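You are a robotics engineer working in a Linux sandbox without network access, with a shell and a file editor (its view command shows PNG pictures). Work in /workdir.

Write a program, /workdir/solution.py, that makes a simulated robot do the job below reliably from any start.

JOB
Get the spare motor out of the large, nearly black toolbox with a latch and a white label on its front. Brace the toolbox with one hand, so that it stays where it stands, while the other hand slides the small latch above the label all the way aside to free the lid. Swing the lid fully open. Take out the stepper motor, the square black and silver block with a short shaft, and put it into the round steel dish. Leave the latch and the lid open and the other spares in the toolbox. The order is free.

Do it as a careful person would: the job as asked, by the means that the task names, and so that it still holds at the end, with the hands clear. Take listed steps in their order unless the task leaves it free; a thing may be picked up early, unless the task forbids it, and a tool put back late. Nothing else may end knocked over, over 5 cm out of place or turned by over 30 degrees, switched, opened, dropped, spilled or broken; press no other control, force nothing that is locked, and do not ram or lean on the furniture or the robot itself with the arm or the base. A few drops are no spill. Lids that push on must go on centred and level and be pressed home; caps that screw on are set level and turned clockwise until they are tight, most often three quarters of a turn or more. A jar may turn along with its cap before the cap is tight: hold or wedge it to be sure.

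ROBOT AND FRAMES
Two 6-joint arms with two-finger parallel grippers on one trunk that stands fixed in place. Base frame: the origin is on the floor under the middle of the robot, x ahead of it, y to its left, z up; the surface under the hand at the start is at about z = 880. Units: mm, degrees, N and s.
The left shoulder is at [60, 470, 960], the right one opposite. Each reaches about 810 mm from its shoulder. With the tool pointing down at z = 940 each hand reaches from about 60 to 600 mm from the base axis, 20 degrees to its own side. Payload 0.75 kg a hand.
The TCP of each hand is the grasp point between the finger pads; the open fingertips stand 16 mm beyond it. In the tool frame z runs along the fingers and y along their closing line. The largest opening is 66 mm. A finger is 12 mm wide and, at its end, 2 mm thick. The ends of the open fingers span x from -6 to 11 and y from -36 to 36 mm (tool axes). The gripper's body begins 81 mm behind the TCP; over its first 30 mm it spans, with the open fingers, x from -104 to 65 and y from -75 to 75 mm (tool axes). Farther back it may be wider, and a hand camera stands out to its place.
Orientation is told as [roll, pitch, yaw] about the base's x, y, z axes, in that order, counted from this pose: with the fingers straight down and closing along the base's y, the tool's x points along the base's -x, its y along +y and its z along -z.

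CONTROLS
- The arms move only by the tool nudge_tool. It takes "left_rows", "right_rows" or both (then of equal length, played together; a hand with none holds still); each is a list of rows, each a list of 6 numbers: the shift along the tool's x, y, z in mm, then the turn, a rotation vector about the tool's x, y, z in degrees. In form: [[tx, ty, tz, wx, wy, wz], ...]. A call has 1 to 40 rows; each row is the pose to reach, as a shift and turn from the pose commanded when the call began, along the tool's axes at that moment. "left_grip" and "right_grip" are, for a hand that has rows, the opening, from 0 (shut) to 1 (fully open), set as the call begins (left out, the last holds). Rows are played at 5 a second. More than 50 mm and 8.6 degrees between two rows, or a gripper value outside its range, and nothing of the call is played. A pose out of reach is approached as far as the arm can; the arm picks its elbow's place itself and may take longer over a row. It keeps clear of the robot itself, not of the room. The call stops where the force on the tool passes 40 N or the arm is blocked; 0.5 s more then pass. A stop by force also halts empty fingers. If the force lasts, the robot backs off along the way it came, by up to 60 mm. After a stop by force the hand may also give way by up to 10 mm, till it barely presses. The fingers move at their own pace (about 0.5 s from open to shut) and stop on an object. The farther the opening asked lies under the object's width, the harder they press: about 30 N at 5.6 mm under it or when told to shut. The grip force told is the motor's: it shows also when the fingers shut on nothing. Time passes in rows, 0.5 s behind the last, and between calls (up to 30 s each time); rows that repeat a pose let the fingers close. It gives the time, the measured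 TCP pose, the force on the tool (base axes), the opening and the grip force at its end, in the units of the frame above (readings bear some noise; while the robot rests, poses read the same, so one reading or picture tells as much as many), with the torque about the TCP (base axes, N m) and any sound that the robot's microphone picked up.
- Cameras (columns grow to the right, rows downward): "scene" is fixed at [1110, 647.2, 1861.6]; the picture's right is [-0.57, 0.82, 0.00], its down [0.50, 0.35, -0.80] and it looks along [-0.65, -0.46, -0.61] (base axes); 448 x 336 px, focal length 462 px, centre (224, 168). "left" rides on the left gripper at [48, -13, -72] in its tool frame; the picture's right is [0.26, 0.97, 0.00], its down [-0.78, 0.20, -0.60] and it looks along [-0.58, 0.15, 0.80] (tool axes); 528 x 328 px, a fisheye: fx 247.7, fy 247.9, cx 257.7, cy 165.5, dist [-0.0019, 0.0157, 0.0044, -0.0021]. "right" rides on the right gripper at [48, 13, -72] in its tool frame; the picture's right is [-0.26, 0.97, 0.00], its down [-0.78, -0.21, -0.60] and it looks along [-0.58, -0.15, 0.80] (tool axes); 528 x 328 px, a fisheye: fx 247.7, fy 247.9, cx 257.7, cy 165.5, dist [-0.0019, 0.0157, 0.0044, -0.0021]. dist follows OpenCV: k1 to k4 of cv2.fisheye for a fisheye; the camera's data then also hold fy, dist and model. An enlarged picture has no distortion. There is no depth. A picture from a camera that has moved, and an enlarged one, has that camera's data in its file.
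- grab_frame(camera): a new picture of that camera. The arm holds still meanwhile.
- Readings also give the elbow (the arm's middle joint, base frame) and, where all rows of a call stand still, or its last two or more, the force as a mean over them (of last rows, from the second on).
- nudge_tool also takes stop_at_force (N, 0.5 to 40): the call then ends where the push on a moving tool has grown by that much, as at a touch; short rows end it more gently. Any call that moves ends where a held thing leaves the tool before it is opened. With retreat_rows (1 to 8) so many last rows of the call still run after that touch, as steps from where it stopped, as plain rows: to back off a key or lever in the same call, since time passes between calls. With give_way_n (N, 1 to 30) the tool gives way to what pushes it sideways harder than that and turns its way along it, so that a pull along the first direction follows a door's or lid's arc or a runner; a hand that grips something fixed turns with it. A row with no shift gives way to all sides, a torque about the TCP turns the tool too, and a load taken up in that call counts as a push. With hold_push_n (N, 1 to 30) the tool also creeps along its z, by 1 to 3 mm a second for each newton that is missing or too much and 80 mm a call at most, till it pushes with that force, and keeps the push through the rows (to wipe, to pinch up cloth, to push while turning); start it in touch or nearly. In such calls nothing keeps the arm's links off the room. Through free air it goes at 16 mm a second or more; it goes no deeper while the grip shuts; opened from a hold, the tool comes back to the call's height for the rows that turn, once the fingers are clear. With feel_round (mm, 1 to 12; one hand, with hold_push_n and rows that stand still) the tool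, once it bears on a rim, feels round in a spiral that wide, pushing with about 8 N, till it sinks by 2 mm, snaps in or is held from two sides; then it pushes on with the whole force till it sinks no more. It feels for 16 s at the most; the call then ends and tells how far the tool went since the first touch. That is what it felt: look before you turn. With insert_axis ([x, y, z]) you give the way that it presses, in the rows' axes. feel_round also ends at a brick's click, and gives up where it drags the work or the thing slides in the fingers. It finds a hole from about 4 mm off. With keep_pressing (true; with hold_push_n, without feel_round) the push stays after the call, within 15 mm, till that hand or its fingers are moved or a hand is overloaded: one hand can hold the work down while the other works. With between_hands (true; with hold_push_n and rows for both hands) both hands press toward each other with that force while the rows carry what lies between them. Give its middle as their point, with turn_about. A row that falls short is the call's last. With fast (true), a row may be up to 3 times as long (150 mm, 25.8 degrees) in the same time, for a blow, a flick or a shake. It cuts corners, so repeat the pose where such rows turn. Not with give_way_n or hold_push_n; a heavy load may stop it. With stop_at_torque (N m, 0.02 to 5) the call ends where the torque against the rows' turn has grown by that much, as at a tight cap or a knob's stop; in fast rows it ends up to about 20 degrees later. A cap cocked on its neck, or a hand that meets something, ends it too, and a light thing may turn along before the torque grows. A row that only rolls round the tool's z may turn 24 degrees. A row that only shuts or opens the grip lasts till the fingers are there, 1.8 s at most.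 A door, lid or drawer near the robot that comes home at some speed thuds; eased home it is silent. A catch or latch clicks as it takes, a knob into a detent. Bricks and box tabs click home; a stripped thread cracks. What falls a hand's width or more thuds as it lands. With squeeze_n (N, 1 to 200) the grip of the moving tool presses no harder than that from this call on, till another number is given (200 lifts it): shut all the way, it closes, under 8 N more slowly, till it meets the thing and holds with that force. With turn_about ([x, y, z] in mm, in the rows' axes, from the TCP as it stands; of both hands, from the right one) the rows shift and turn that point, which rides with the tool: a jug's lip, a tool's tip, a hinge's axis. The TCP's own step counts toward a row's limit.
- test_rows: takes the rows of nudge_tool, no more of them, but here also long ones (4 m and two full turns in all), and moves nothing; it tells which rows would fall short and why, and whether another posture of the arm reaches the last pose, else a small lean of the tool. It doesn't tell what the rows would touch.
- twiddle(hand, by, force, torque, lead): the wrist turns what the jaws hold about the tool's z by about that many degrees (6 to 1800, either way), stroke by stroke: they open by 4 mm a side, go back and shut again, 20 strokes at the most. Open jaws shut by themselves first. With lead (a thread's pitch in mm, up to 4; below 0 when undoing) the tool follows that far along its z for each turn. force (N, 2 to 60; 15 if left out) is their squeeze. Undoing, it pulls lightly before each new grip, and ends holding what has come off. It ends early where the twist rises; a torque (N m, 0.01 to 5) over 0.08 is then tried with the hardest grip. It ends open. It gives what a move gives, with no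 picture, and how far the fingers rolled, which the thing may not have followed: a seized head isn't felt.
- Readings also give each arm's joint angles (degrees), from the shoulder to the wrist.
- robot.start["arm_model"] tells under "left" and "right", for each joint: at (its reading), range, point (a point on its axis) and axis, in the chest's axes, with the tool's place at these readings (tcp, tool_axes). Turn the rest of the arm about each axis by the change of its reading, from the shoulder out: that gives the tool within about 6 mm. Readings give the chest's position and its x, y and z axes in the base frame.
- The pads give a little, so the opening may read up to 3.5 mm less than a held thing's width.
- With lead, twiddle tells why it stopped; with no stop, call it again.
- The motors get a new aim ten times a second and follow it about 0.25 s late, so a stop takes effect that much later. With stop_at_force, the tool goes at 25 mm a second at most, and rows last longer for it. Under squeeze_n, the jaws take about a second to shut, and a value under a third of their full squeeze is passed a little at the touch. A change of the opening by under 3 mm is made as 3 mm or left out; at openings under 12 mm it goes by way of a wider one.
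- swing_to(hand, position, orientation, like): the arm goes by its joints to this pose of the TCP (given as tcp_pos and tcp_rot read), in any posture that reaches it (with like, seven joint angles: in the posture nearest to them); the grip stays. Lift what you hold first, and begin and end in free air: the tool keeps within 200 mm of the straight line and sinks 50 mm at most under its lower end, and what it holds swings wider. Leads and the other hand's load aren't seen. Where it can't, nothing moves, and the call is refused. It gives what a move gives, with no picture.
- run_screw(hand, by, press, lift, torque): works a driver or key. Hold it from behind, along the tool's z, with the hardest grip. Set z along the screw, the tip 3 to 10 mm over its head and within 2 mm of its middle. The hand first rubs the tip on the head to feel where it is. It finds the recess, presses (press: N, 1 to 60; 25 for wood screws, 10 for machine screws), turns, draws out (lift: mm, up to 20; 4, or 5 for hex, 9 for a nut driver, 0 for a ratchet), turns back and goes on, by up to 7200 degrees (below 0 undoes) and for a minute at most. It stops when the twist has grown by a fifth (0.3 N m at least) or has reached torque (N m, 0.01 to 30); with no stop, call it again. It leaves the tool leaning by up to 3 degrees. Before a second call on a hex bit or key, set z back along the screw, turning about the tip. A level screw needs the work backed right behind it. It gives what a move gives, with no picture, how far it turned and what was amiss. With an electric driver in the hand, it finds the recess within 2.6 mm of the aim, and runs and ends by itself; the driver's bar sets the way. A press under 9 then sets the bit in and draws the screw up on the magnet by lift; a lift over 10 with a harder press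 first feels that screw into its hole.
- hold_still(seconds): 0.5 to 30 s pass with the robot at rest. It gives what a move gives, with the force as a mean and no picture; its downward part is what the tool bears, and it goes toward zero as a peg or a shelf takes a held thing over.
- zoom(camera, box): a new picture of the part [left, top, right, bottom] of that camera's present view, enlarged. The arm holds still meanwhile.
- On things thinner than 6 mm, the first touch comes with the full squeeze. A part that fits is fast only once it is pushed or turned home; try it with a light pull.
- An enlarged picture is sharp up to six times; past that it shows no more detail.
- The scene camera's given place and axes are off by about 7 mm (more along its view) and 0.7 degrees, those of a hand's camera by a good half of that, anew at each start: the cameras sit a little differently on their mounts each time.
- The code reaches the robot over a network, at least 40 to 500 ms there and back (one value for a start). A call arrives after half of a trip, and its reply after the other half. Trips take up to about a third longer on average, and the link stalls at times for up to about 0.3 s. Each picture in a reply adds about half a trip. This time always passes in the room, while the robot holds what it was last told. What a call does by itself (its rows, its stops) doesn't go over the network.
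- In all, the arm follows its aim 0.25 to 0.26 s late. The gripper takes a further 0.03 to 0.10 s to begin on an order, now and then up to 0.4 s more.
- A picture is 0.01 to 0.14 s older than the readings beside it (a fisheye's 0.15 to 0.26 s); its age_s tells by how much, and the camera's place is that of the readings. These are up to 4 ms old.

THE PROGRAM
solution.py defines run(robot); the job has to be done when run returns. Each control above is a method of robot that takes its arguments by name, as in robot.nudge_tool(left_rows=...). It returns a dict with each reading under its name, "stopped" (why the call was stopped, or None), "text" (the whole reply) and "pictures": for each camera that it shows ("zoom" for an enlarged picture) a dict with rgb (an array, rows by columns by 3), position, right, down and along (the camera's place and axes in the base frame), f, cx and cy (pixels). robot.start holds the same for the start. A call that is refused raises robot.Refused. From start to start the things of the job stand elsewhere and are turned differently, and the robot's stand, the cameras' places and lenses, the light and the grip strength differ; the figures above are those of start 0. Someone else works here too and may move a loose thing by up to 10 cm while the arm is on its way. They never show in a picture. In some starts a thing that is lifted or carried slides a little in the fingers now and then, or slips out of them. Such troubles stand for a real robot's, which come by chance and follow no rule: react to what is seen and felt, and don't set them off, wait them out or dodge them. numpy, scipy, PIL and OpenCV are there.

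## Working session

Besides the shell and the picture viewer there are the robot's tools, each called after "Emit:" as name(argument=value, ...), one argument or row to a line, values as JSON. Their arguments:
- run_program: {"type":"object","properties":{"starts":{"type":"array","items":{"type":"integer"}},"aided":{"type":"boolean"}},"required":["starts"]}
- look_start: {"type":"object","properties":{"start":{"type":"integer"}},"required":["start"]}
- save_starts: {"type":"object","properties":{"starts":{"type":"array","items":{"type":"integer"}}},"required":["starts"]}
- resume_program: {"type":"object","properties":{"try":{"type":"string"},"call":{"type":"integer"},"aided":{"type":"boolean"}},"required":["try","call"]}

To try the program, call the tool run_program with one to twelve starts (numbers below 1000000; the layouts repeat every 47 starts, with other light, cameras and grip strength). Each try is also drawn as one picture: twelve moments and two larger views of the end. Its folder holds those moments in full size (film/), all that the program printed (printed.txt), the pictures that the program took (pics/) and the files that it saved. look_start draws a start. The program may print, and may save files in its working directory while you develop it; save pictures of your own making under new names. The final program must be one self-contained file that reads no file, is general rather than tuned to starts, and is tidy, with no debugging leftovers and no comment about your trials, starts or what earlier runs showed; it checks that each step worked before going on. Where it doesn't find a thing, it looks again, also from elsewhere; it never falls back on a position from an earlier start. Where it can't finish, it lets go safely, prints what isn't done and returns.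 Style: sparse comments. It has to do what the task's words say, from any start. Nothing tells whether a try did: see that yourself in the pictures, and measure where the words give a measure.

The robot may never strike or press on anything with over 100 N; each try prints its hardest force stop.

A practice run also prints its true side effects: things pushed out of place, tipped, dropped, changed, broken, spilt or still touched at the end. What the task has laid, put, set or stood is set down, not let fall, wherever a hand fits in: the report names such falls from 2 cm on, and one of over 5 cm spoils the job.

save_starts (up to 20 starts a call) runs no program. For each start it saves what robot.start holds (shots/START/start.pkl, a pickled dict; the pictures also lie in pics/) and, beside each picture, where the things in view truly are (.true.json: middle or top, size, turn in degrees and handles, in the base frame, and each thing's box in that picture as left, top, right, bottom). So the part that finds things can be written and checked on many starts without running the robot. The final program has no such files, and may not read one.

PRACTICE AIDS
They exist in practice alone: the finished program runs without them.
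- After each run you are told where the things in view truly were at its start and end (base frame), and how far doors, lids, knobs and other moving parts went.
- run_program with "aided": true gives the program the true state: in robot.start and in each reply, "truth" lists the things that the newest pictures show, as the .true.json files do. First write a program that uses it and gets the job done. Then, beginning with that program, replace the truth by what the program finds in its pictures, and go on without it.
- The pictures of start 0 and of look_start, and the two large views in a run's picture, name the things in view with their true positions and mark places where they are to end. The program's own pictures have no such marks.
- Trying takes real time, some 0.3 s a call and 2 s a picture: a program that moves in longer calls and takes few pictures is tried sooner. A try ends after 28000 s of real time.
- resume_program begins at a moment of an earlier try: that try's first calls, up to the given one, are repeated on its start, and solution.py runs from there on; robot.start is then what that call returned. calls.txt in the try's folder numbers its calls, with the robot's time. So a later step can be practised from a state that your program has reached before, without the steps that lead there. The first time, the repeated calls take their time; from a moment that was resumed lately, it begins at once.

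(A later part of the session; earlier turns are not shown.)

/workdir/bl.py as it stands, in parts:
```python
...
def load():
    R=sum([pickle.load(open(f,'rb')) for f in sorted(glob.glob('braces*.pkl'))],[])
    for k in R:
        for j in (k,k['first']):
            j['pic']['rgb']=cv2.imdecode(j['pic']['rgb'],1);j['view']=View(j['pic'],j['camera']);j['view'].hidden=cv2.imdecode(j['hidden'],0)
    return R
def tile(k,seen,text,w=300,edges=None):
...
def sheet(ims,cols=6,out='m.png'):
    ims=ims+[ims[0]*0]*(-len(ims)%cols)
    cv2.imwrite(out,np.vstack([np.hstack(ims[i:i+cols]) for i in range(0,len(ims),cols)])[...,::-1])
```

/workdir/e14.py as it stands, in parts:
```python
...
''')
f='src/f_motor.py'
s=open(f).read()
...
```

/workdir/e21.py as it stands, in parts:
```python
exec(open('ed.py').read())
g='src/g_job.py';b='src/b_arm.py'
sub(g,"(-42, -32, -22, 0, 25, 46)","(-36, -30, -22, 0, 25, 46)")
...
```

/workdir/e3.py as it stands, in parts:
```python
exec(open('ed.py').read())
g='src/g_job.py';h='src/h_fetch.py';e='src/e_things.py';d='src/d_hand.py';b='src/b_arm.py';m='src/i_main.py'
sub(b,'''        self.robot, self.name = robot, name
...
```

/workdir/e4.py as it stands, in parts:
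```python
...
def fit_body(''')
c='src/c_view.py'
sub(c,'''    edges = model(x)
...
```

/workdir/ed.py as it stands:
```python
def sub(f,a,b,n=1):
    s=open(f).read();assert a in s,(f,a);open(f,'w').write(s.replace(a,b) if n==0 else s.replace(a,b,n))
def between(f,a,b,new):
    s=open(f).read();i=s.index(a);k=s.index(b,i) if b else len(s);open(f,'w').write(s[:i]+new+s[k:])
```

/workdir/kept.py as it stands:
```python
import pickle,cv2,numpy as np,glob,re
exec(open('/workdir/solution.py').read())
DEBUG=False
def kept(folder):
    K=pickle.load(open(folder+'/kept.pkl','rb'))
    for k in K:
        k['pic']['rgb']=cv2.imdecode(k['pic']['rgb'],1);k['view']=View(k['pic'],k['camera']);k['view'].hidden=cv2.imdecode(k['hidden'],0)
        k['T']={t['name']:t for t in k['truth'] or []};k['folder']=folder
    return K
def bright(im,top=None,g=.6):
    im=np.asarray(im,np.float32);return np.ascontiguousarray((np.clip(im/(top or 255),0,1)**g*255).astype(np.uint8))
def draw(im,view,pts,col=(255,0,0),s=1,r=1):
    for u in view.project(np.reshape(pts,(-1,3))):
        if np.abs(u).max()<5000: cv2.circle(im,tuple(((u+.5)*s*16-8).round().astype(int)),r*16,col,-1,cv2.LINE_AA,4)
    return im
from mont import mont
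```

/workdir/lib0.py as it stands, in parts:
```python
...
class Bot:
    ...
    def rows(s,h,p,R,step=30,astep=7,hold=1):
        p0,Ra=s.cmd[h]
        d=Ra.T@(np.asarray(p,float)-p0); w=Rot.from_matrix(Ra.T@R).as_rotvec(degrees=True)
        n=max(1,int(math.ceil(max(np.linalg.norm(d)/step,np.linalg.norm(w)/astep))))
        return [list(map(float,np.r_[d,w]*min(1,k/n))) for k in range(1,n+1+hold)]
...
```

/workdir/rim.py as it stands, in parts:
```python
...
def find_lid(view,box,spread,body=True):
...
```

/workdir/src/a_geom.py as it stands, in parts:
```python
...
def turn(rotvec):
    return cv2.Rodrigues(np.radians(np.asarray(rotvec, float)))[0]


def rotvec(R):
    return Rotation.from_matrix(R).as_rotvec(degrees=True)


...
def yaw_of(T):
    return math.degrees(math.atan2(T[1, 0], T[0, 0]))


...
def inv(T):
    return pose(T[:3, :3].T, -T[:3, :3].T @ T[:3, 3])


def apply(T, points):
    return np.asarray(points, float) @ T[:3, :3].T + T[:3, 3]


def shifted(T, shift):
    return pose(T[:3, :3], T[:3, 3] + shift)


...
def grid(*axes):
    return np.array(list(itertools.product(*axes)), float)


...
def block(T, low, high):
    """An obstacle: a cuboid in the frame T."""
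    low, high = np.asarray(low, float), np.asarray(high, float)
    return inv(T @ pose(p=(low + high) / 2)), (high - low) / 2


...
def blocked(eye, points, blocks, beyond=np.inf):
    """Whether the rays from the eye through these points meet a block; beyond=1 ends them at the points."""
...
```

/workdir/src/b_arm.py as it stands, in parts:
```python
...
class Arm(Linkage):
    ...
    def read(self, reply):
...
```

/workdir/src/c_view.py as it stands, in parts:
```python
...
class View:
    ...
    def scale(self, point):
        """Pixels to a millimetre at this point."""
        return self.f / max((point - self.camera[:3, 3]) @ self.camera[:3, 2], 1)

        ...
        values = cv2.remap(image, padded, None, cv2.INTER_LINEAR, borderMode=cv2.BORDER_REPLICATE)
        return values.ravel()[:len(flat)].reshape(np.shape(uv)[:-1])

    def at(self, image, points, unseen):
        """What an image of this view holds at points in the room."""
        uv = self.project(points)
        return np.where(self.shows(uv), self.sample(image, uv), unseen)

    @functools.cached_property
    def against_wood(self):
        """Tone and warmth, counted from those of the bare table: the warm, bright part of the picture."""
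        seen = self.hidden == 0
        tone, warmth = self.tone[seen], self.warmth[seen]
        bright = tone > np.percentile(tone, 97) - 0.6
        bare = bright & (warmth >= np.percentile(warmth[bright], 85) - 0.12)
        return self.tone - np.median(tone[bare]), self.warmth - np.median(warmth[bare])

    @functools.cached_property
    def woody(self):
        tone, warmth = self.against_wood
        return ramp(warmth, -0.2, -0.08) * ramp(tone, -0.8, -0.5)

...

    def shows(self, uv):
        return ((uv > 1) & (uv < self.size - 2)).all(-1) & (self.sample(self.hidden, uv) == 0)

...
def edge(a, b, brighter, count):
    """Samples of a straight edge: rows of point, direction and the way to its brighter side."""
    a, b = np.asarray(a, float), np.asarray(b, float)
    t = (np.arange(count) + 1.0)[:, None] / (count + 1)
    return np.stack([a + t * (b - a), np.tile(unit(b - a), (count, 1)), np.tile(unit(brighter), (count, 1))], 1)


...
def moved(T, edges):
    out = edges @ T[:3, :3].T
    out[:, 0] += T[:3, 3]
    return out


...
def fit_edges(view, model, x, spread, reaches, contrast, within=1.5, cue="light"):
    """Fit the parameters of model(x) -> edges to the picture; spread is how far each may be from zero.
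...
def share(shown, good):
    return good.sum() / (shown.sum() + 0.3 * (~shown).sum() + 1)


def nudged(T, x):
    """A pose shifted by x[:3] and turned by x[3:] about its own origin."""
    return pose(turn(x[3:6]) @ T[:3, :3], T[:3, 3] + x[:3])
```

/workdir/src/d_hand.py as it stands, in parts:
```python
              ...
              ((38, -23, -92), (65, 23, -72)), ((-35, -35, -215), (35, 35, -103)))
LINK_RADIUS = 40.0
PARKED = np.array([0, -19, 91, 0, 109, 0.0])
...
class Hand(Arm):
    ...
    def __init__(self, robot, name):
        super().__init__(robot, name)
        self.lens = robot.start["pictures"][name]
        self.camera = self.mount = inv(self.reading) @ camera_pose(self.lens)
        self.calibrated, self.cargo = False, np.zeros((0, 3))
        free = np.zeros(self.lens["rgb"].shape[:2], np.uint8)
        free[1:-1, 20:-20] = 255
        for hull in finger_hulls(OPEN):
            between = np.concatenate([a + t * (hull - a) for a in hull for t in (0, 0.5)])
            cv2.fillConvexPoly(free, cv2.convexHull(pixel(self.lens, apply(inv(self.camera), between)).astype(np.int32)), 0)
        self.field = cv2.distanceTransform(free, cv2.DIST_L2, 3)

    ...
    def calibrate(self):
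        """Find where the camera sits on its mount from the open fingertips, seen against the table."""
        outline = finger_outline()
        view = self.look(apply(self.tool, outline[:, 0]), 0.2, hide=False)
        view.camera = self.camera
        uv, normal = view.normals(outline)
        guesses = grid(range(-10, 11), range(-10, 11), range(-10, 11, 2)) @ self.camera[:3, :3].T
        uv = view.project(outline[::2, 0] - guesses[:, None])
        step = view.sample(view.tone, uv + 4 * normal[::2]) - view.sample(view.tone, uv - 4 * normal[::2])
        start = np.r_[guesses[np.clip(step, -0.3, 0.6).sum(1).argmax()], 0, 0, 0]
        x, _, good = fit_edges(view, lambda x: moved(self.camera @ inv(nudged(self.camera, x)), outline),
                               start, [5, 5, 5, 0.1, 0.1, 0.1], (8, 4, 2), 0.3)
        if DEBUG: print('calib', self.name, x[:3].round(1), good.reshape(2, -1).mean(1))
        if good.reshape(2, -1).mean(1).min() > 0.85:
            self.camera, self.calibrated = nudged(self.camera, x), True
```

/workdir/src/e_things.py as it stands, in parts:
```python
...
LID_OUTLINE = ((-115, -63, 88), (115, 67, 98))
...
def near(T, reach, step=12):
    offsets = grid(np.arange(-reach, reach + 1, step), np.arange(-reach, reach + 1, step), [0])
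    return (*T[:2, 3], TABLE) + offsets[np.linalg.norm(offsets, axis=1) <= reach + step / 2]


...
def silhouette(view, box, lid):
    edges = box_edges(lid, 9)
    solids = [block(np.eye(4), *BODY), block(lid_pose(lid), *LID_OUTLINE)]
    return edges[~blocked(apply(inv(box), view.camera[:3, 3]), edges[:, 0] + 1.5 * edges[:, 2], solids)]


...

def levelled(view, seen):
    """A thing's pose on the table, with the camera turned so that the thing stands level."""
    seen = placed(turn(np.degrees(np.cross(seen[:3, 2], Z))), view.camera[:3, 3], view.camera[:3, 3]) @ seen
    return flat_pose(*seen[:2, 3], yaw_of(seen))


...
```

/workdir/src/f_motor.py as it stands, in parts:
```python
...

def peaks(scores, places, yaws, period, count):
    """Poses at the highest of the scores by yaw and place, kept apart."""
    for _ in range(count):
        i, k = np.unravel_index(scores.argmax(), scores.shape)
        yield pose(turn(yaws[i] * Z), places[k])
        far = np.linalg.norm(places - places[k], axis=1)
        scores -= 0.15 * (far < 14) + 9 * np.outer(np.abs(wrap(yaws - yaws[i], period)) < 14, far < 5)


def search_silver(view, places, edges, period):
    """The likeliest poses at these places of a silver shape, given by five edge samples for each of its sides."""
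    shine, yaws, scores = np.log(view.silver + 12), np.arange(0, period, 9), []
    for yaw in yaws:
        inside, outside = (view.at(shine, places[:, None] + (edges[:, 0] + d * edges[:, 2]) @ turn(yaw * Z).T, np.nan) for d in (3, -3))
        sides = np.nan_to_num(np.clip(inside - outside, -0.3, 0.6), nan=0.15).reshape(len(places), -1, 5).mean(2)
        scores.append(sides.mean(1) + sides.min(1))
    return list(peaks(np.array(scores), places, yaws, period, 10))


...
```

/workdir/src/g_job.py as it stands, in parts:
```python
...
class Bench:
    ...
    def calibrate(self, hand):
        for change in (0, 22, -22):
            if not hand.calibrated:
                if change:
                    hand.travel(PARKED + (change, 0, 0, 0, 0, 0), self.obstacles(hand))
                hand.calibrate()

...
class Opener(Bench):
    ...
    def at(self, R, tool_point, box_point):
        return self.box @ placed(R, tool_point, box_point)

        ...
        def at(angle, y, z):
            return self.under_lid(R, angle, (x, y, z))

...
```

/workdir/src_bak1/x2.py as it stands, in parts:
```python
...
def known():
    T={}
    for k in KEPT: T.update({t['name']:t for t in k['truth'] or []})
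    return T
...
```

View /workdir/m.png

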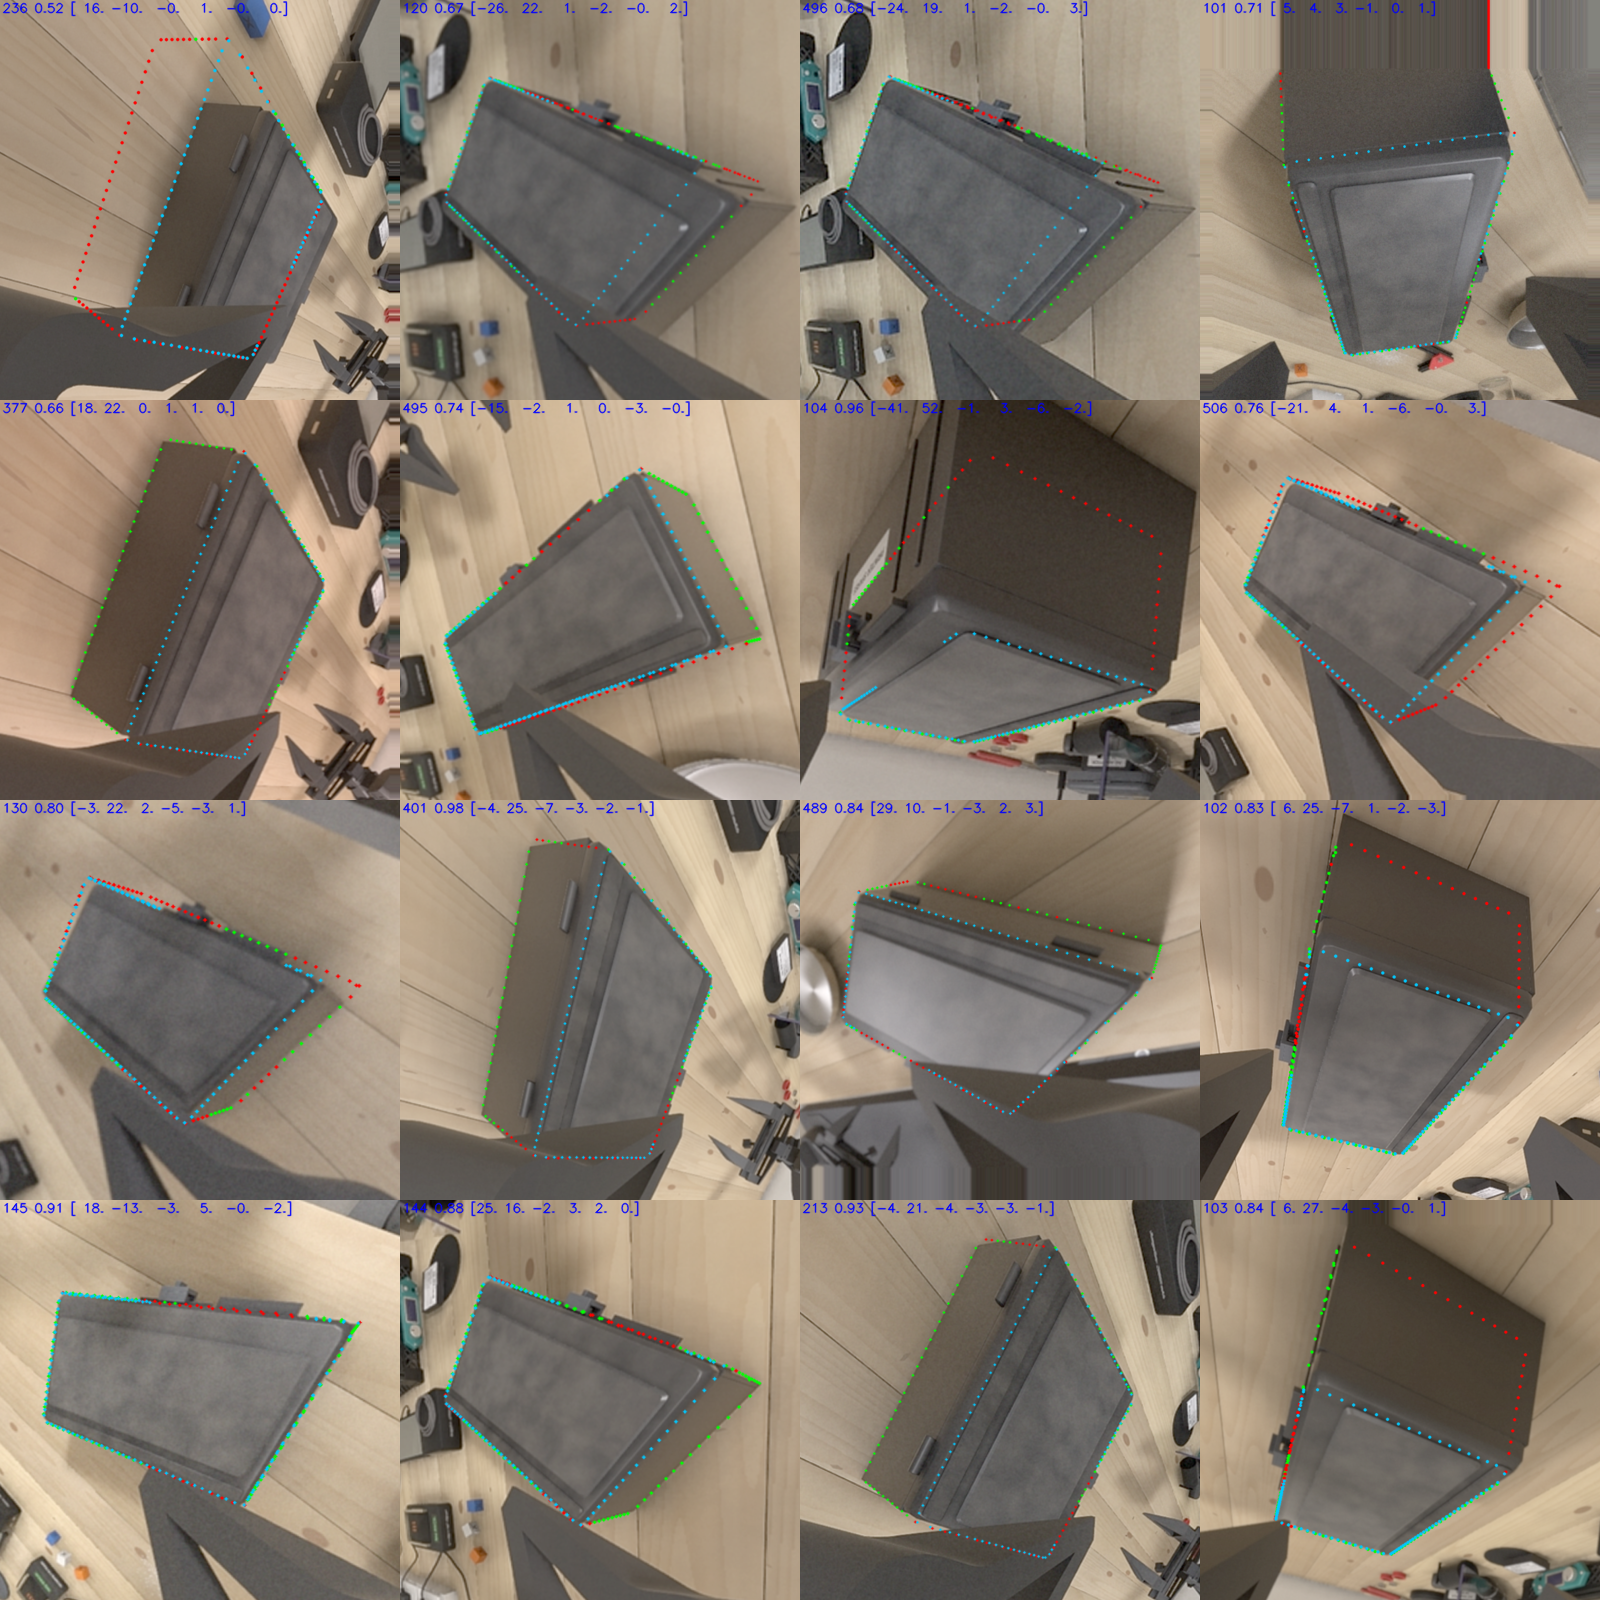

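```bash
cd /workdir && cat > t87.py <<'E'
exec(open('bl.py').read());exec(open('rim.py').read())
R=[k for k in load() if k['st'] not in('42','143','236','120','496','102','103','104')]
CON=0.11;LIDO=((-114.5,-62.5,94),(114.5,66.5,97.5));rows=[]
for k in R:
    view,box=k['view'],k['box'];view.camera=k['reading']@inv(k['tool'])@k['camera']
    q,seen,x=find_lid(view,box,([30,30,8,4,4,5],[15,15,2,2,2,3]))
    t,w=view.against_wood;eye=apply(inv(seen),view.camera[:3,3])
    f=lambda P:[np.nanmedian(view.at(i,apply(seen,P),np.nan)) for i in (t,w)]
    top=f(grid(range(-108,109,12),(-55,59),[98]))
    for P,off in((grid([-115],range(-40,41,10),(30,50,70)),-eye[0]-115),(grid([115],range(-40,41,10),(30,50,70)),eye[0]-115),(grid(range(-90,91,10),[67],(30,50,70)),eye[1]-67)):
        if off>35: rows.append([off,*top,*f(P)])
A=np.array(rows);A=A[np.argsort(A[:,0])]
for part in np.array_split(A,5): print(np.nanpercentile(part,[10,50,90],axis=0).T.round(2).tolist())
E
python3 t87.py 2>&1 | grep -v Warn
```

```text
[[36.07, 40.49, 42.73], [-1.0, -0.91, -0.76], [-0.32, -0.3, -0.29], [-0.9, -0.63, -0.47], [-0.03, 0.0, 0.07]]
[[45.39, 49.53, 51.87], [-1.03, -0.94, -0.79], [-0.33, -0.29, -0.28], [-0.86, -0.65, -0.52], [-0.03, -0.01, 0.04]]
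[[54.23, 56.95, 59.52], [-0.99, -0.86, -0.76], [-0.32, -0.3, -0.28], [-0.86, -0.69, -0.57], [-0.02, -0.01, 0.03]]
[[67.59, 73.82, 80.56], [-1.02, -0.86, -0.81], [-0.33, -0.31, -0.29], [-0.91, -0.8, -0.63], [-0.07, -0.03, 0.02]]
[[85.05, 101.49, 177.19], [-0.89, -0.81, -0.72], [-0.33, -0.32, -0.3], [-1.19, -0.92, -0.75], [-0.13, -0.07, -0.02]]
```

```bash
cd /workdir && cat > rim.py <<'E'
def rim_edges():
    top = np.array([[-115+RI, -63+RI, RZ], [115-RI, -63+RI, RZ], [115-RI, 67-RB, RZ], [-115+RI, 67-RB, RZ]])
    rim = np.concatenate([edge(a, b, out, n) for a, b, out, n in zip(top, np.roll(top, -1, 0), (-Y, X, Y, -X), (32, 22, 32, 22))])
    x, y = rim[:, 0, 0], rim[:, 0, 1]
    return rim[(y > -60) | (x > 15) | (x < -88)]
def wobbled(view,box,x):
    return view.camera@inv(nudged(shifted(view.camera,-4.5*Z),x))@box
def find_lid(view,box,spreads):
    rim=rim_edges();scale=view.scale(box[:3,3])
    view.warm=100*np.exp(2*np.clip(view.against_wood[1],-0.3,-0.05))
    places=near(box,66,6);yaws=yaw_of(box)+np.arange(-12,13,3);scores=[]
    for yaw in yaws:
        inside,outside=(view.at(view.warm,places[:,None]+(rim[::2,0]+d*rim[::2,2])@turn(yaw*Z).T,np.nan) for d in (-9,9))
        scores.append(np.nan_to_num(outside-inside,nan=15).mean(1))
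    fits=[]
    for c in peaks(np.array(scores)/60,places,yaws,360,5):
        cam=box@inv(c)@view.camera
        x=np.r_[(cam-view.camera)[:3,3],rotvec(cam[:3,:3]@view.camera[:3,:3].T)]
        for reaches,spread in zip(((20,12),(7,4,3)),spreads):
            x,shown,good=fit_edges(view,lambda x:moved(wobbled(view,box,x),rim),x,spread,scale*np.array(reaches),0.15,max(1.5,2.5*scale),'warm')
        fits.append((share(shown,good),x))
    q,x=max(fits,key=lambda f:f[0])
    return q,wobbled(view,box,x),x
E
cat > t86.py <<'E'
exec(open('bl.py').read());exec(open('rim.py').read())
R=load()
L=[30,30,20,4,4,5];M=[30,30,10,4,4,5]
V={'loose0':((L,L),0,0),'loose2':((L,L),2,2),'loose24':((L,L),2,4),'loose1':((L,L),1,1),'z4':((M,[20,20,4,3,3,4]),1.5,1.5),'ref':((M,[20,20,2,3,3,4]),1.5,1.5)}
res={};RZ=96
for name,(sp,RI,RB) in V.items():
    out=[]
    for k in R:
        view,box=k['view'],k['box']
        view.camera=k['reading']@inv(k['tool'])@k['camera']
        q,seen,x=find_lid(view,box,sp)
        out.append((k['st'],q,x,seen,k,apply(inv(box),apply(seen,(-72,-36,105)))))
    res[name]=out
    A=np.array([np.r_[o[2],o[1]] for o in out]);print(name,np.median(A,0),A.std(0),np.sort(A[:,6])[:8])
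ref=np.array([o[5] for o in res['ref']])
for name in res:
    d=np.array([o[5] for o in res[name]])-ref;print(name,d.std(0),np.abs(d).max(0))
out=res['ref'];d=np.linalg.norm(np.array([o[5] for o in res['loose2']])-ref,axis=1)
order=list(dict.fromkeys(list(np.argsort(-d)[:5])+list(np.argsort([o[1] for o in out])[:9])+list(np.argsort([-np.sum(np.square(o[2]/(12,12,4,2.3,2.3,2.3))) for o in out])[:12])))[:20]
sheet([tile(o[4],o[3],'%s %.2f %s'%(o[0],o[1],o[2].round()),w=360,edges=rim_edges()) for o in [out[i] for i in order]],5)
E
python3 t86.py
```

```text
loose0 [-2.26  3.28  6.83  0.   -0.07  0.11  0.86] [11.26 12.97 11.58  2.45  2.21  1.71  0.09] [0.54 0.55 0.56 0.57 0.61 0.62 0.62 0.64]
loose2 [-0.87  4.38  0.14  0.06 -0.04 -0.04  0.86] [10.46 10.25  9.    2.21  2.13  1.62  0.09] [0.56 0.56 0.59 0.59 0.61 0.61 0.64 0.65]
loose24 [-0.2   3.88 -3.69 -0.17 -0.03 -0.01  0.88] [11.02 10.26  7.76  2.27  2.21  1.66  0.09] [0.56 0.57 0.58 0.59 0.6  0.65 0.65 0.66]
loose1 [-2.08  4.22  3.89 -0.07 -0.07  0.06  0.86] [10.75 11.33 10.07  2.3   2.16  1.64  0.09] [0.56 0.56 0.59 0.6  0.62 0.62 0.63 0.65]
z4 [-2.58  4.69  1.02 -0.23 -0.46  0.14  0.86] [ 9.88 10.42  2.71  2.58  1.83  1.57  0.09] [0.54 0.58 0.59 0.6  0.61 0.62 0.62 0.63]
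ref [-2.25  4.38  0.19 -0.23 -0.42  0.25  0.86] [10.21 10.73  0.86  2.74  1.83  1.54  0.09] [0.53 0.58 0.6  0.6  0.6  0.62 0.62 0.63]
loose0 [5.41 3.41 6.88] [29.48 32.1  23.32]
loose2 [2.61 2.24 5.18] [17.99 19.67 13.8 ]
loose24 [2.06 3.11 4.43] [10.47 20.47 14.12]
loose1 [3.66 1.86 5.77] [23.89 16.42 18.34]
z4 [0.98 1.17 1.19] [ 8.96 12.58  3.19]
ref [0. 0. 0.] [0. 0. 0.]
```

View /workdir/m.png

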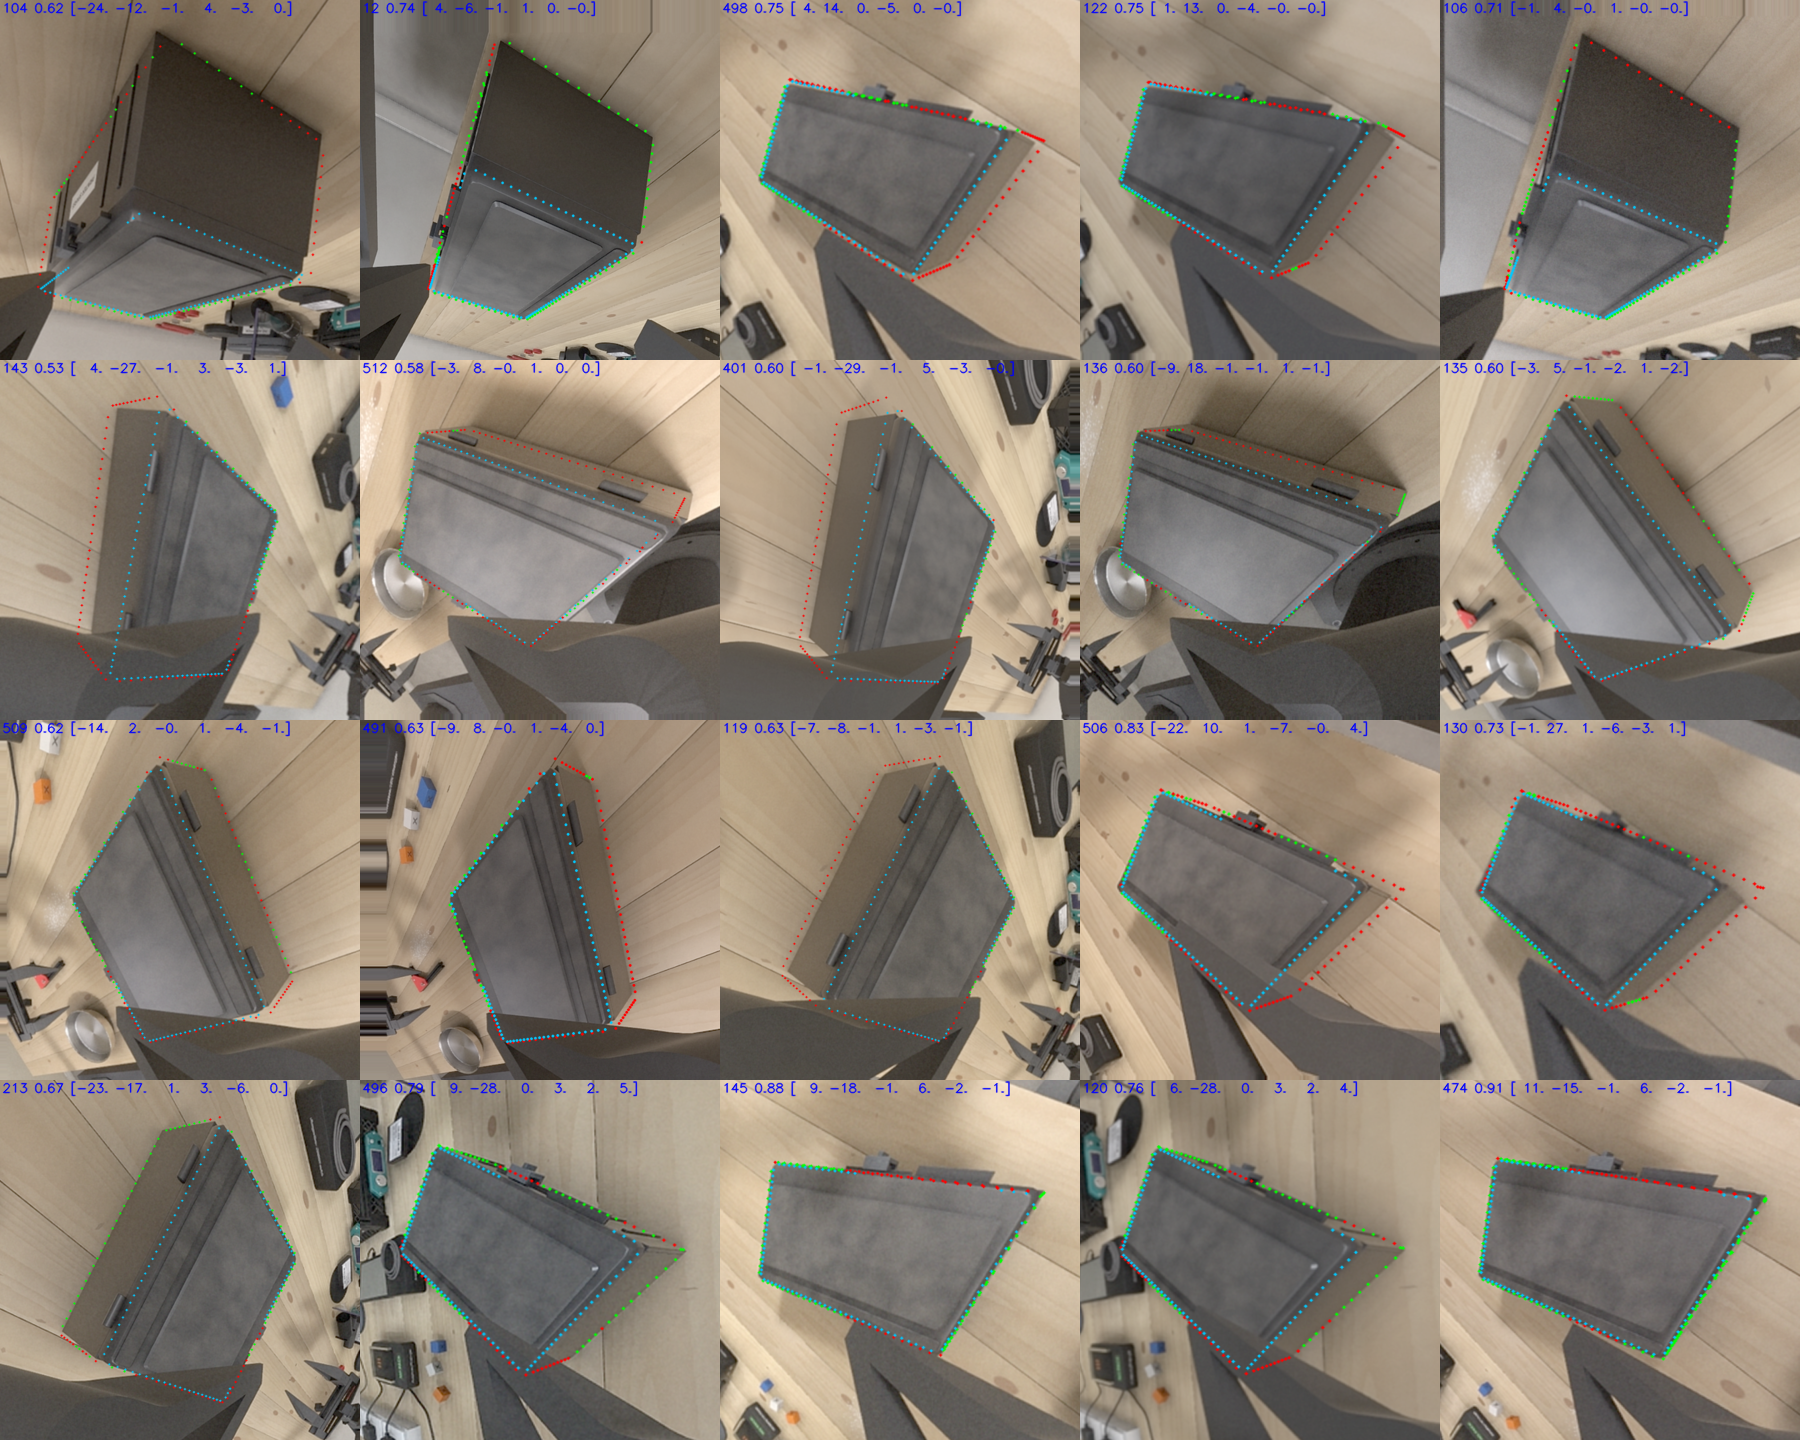

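```bash
cd /workdir && python3 - <<'E'
exec(open('ed.py').read())
sub('rim.py',"    return q,wobbled(view,box,x),x","""    if FOOT:
        view.comp=view.light*(view.warm/90)**2
        seen=wobbled(view,box,x);body=silhouette(view,seen,0)
        foot=body[(body[:,0,2]<60)&~blocked(apply(inv(seen),view.camera[:3,3]),body[:,0]-9*body[:,2]*(1,1,0),[block(np.eye(4),*LID_OUTLINE)])]
        edges=np.r_[rim,foot]
        x,shown,good=fit_edges(view,lambda x:moved(wobbled(view,box,x),edges),x,spreads[1],scale*np.array(FOOT),0.15,max(1.5,2.5*scale),'comp')
    return q,wobbled(view,box,x),x""")
between('t86.py',"V={","res={}","""T=[20,20,2,3,3,4]
V={'loose2':((L,L),2,2,None),'looseF':((L,L),1.5,3,(10,6,4)),'looseF1':((L,L),0.5,2,(10,6,4)),'rb4':((M,T),2,4,None),'ref':((M,T),1.5,3,(10,6,4))}
""")
sub('t86.py',"(sp,RI,RB)","(sp,RI,RB,FOOT)")
sub('t86.py',"res['loose2']","res['rb4']")
sub('t86.py',"np.argsort(-d)[:5]","np.argsort(-d)[:10]")
sub('t86.py',"for o in out])[:9]","for o in out])[:5]")
E
python3 t86.py
```

```text
loose2 [-0.87  4.38  0.14  0.06 -0.04 -0.04  0.86] [10.46 10.25  9.    2.21  2.13  1.62  0.09] [0.56 0.56 0.59 0.59 0.61 0.61 0.64 0.65]
looseF [6.72 1.54 0.5  0.07 1.09 0.18 0.87] [11.25 10.97  9.31  2.44  2.48  1.74  0.09] [0.56 0.56 0.57 0.58 0.61 0.62 0.63 0.63]
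looseF1 [4.14 2.79 2.07 0.29 1.17 0.18 0.87] [10.98 11.18  9.62  2.37  2.39  1.74  0.09] [0.56 0.56 0.57 0.61 0.62 0.62 0.64 0.64]
rb4 [-0.05  2.69 -0.38 -0.43  0.19  0.17  0.87] [10.54 11.18  1.    2.71  2.05  1.57  0.09] [0.54 0.54 0.59 0.6  0.61 0.61 0.62 0.63]
ref [ 3.34 -0.24  0.03  0.16  0.92  0.36  0.86] [11.25 11.24  2.32  2.76  2.17  1.63  0.09] [0.53 0.54 0.57 0.6  0.61 0.62 0.62 0.63]
loose2 [4.5  2.97 4.9 ] [27.62 26.42 15.78]
looseF [3.   2.48 5.36] [21.08 24.72 25.75]
looseF1 [3.56 2.55 6.03] [21.09 23.82 27.86]
rb4 [2.46 2.17 1.78] [24.17 18.61  6.41]
ref [0. 0. 0.] [0. 0. 0.]
```

View /workdir/m.png

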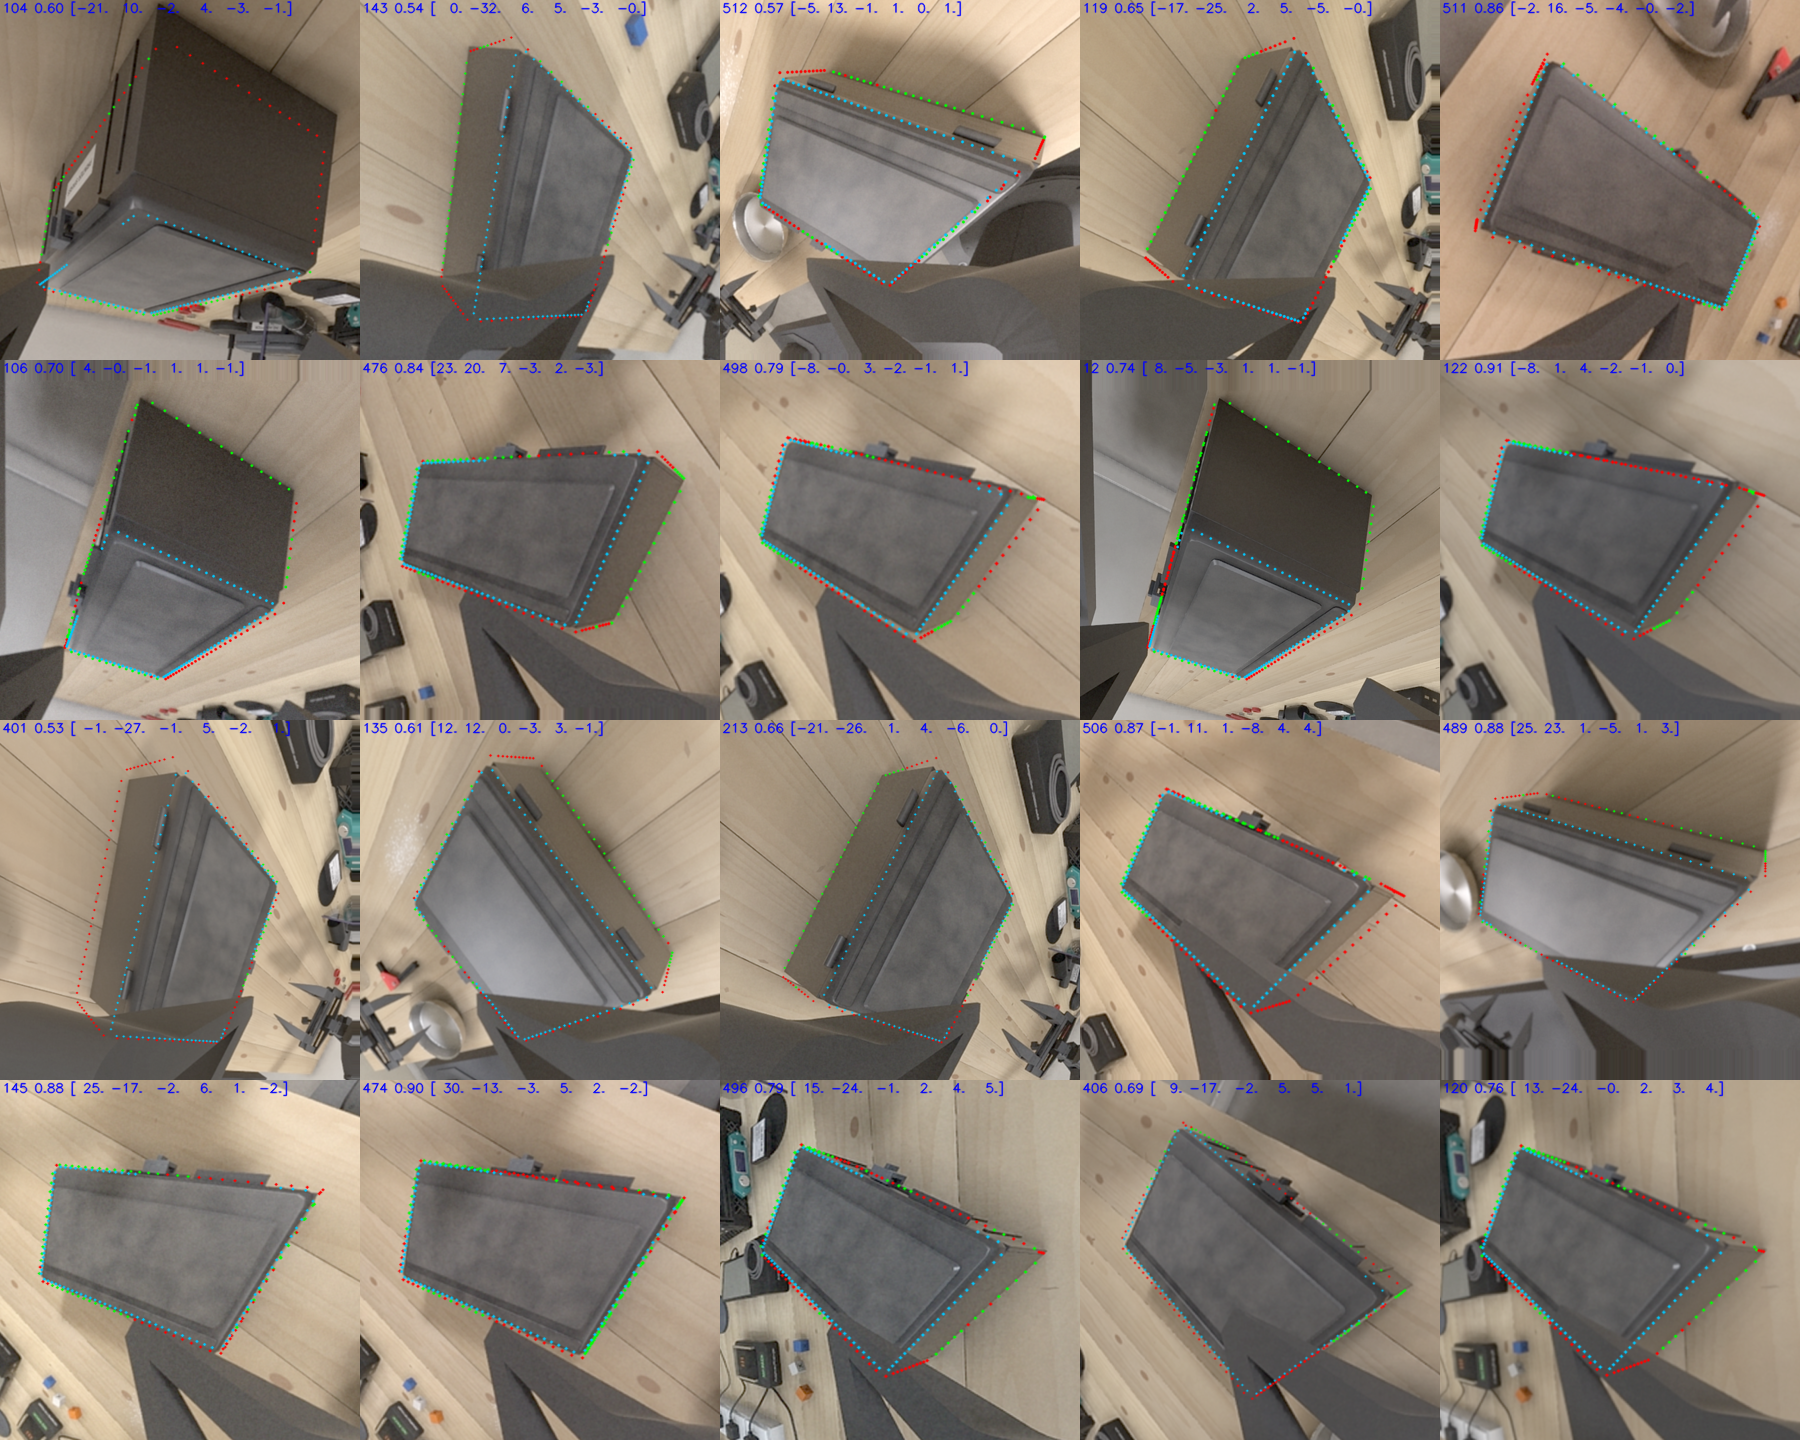

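```bash
cd /workdir && python3 - <<'E'
exec(open('ed.py').read())
sub('src/c_view.py','''    def shows(self, uv):''','''    @functools.cached_property
    def colour(self):
        """From grey to the colour of wood, whatever the brightness."""
        return 100 * np.exp(2 * np.clip(self.against_wood[1], -0.3, -0.05))

    def shows(self, uv):''')
sub('src/e_things.py','''def levelled(view, seen):''','''def rim_edges():
    """The rim of the shut lid, but for the stretches with latch, lip and hinges."""
    top = np.array([[-113, -61, 96], [113, -61, 96], [113, 65, 96], [-113, 65, 96]])
    rim = np.concatenate([edge(a, b, out, n) for a, b, out, n in zip(top, np.roll(top, -1, 0), (-Y, X, Y, -X), (36, 22, 36, 22))])
    x, y = rim[:, 0, 0], rim[:, 0, 1]
    return rim[~((y == -61) & (x > -88) & (x < 15) | (y == 65) & (np.abs(np.abs(x) - 70) < 18))]


def find_rim(view, box):
    """The shut toolbox by its grey lid; seen from above, its sides mirror the wood. The camera's height is nearly known."""
    rim, scale, camera = rim_edges(), view.scale(box[:3, 3]), shifted(view.camera, -DROOP * Z)
    places, yaws, scores, fits = near(box, 66, 6), yaw_of(box) + np.arange(-12, 13, 3), [], []
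    for yaw in yaws:
        inside, outside = (view.at(view.colour, places[:, None] + (rim[::2, 0] + d * rim[::2, 2]) @ turn(yaw * Z).T, np.nan) for d in (-9, 9))
        scores.append(np.nan_to_num(outside - inside, nan=15).mean(1) / 60)

    def seen(x):
        return view.camera @ inv(nudged(camera, x)) @ box

    for guess in peaks(np.array(scores), places, yaws, 360, 5):
        start = box @ inv(guess) @ view.camera
        x = np.r_[start[:3, 3] - view.camera[:3, 3], rotvec(start[:3, :3] @ camera[:3, :3].T)]
        for reaches, spread in (((20, 12), [30, 30, 10, 4, 4, 5]), ((7, 4, 3), [20, 20, 2, 3, 3, 4])):
            x, shown, good = fit_edges(view, lambda x: moved(seen(x), rim), x, spread, scale * np.array(reaches), 0.15, max(1.5, 2.5 * scale), "colour")
        fits.append((share(shown, good), seen(x)))
    return max(fits, key=lambda fit: fit[0])


def levelled(view, seen):''')
s=open('src/f_motor.py').read();a=s.index('def peaks(');b=s.index('def search_silver');p=s[a:b]
open('src/f_motor.py','w').write(s[:a]+s[b:])
sub('src/c_view.py','def nudged(T, x):',p+'def nudged(T, x):')
sub('src/d_hand.py','LINK_RADIUS = 40.0','LINK_RADIUS, DROOP = 40.0, 4.5')
sub('src/d_hand.py','self.calibrated, self.cargo = False,','self.calibration, self.cargo = 0.0,')
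sub('src/d_hand.py','[5, 5, 5, 0.1, 0.1, 0.1]','[5, 5, 5, 0.35, 0.35, 0.35]')
between('src/d_hand.py','        if good.reshape(2, -1).mean(1).min() > 0.85:','\n\n','''        quality = good.reshape(2, -1).mean(1).min()
        if quality > max(self.calibration, 0.55):
            self.camera, self.calibration = nudged(self.camera, x), quality''')
sub('src/g_job.py','if not hand.calibrated:','if hand.calibration < 0.85:')
E
sed -n 104,136p src/g_job.py; tail -12 src/d_hand.py; grep -n "calibrated" src/*.py; cat ed.py
```

```text
            raise Lost("a thing is no longer where it was")
        hand.locate(tool)
        view.camera = hand.tool @ hand.camera

    def fix_on_outline(self, hand, least=0.5):
        view = self.look(hand, apply(self.box, box_corners(self.lid)), 0.25)
        quality, seen = find_box(view, self.lid, near(self.box, 60, 10), yaw_of(self.box) + np.arange(-12, 13, 4))
        if DEBUG: print('  outline', round(quality, 2))
        if quality < least:
            raise Lost("the toolbox is not where it was")
        self.anchor(hand, view, self.box, seen)
        return view

    def fix_from_around(self, hand):
        """A side that is seen edge-on mirrors the table, so a poor fit of the outline is tried again from nearby."""
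        start, back = hand.tool, -heading(hand.bearing(self.box[:3, 3]))
        aside = np.cross(Z, back)
        for shift in (50 * back + 20 * Z, 70 * Z + 20 * back, *(80 * k * aside + 30 * (back + Z) for k in (1, -1))):
            with contextlib.suppress(Lost):
                return self.fix_on_outline(hand, 0.6)
            with contextlib.suppress(NoWay):
                self.go(hand, shifted(start, shift))
        return self.fix_on_outline(hand)

    def calibrate(self, hand):
        for change in (0, 22, -22):
            if not hand.calibrated:
                if change:
                    hand.travel(PARKED + (change, 0, 0, 0, 0, 0), self.obstacles(hand))
                hand.calibrate()

    # ---- finding the toolbox and the dish

        view = self.look(apply(self.tool, outline[:, 0]), 0.2, hide=False)
        view.camera = self.camera
        uv, normal = view.normals(outline)
        guesses = grid(range(-10, 11), range(-10, 11), range(-10, 11, 2)) @ self.camera[:3, :3].T
        uv = view.project(outline[::2, 0] - guesses[:, None])
        step = view.sample(view.tone, uv + 4 * normal[::2]) - view.sample(view.tone, uv - 4 * normal[::2])
        start = np.r_[guesses[np.clip(step, -0.3, 0.6).sum(1).argmax()], 0, 0, 0]
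        x, _, good = fit_edges(view, lambda x: moved(self.camera @ inv(nudged(self.camera, x)), outline),
                               start, [5, 5, 5, 0.35, 0.35, 0.35], (8, 4, 2), 0.3)
        if DEBUG: print('calib', self.name, x[:3].round(1), good.reshape(2, -1).mean(1))
        if good.reshape(2, -1).mean(1).min() > 0.85:
            self.camera, self.calibrated = nudged(self.camera, x), True
src/d_hand.py:162:            self.camera, self.calibrated = nudged(self.camera, x), True
src/g_job.py:130:            if not hand.calibrated:
def sub(f,a,b,n=1):
    s=open(f).read();assert a in s,(f,a);open(f,'w').write(s.replace(a,b) if n==0 else s.replace(a,b,n))
def between(f,a,b,new):
    s=open(f).read();i=s.index(a);k=s.index(b,i) if b else len(s);open(f,'w').write(s[:i]+new+s[k:])Traceback (most recent call last):
  File "<stdin>", line 43, in <module>
  File "<string>", line 4, in between
ValueError: substring not found
```

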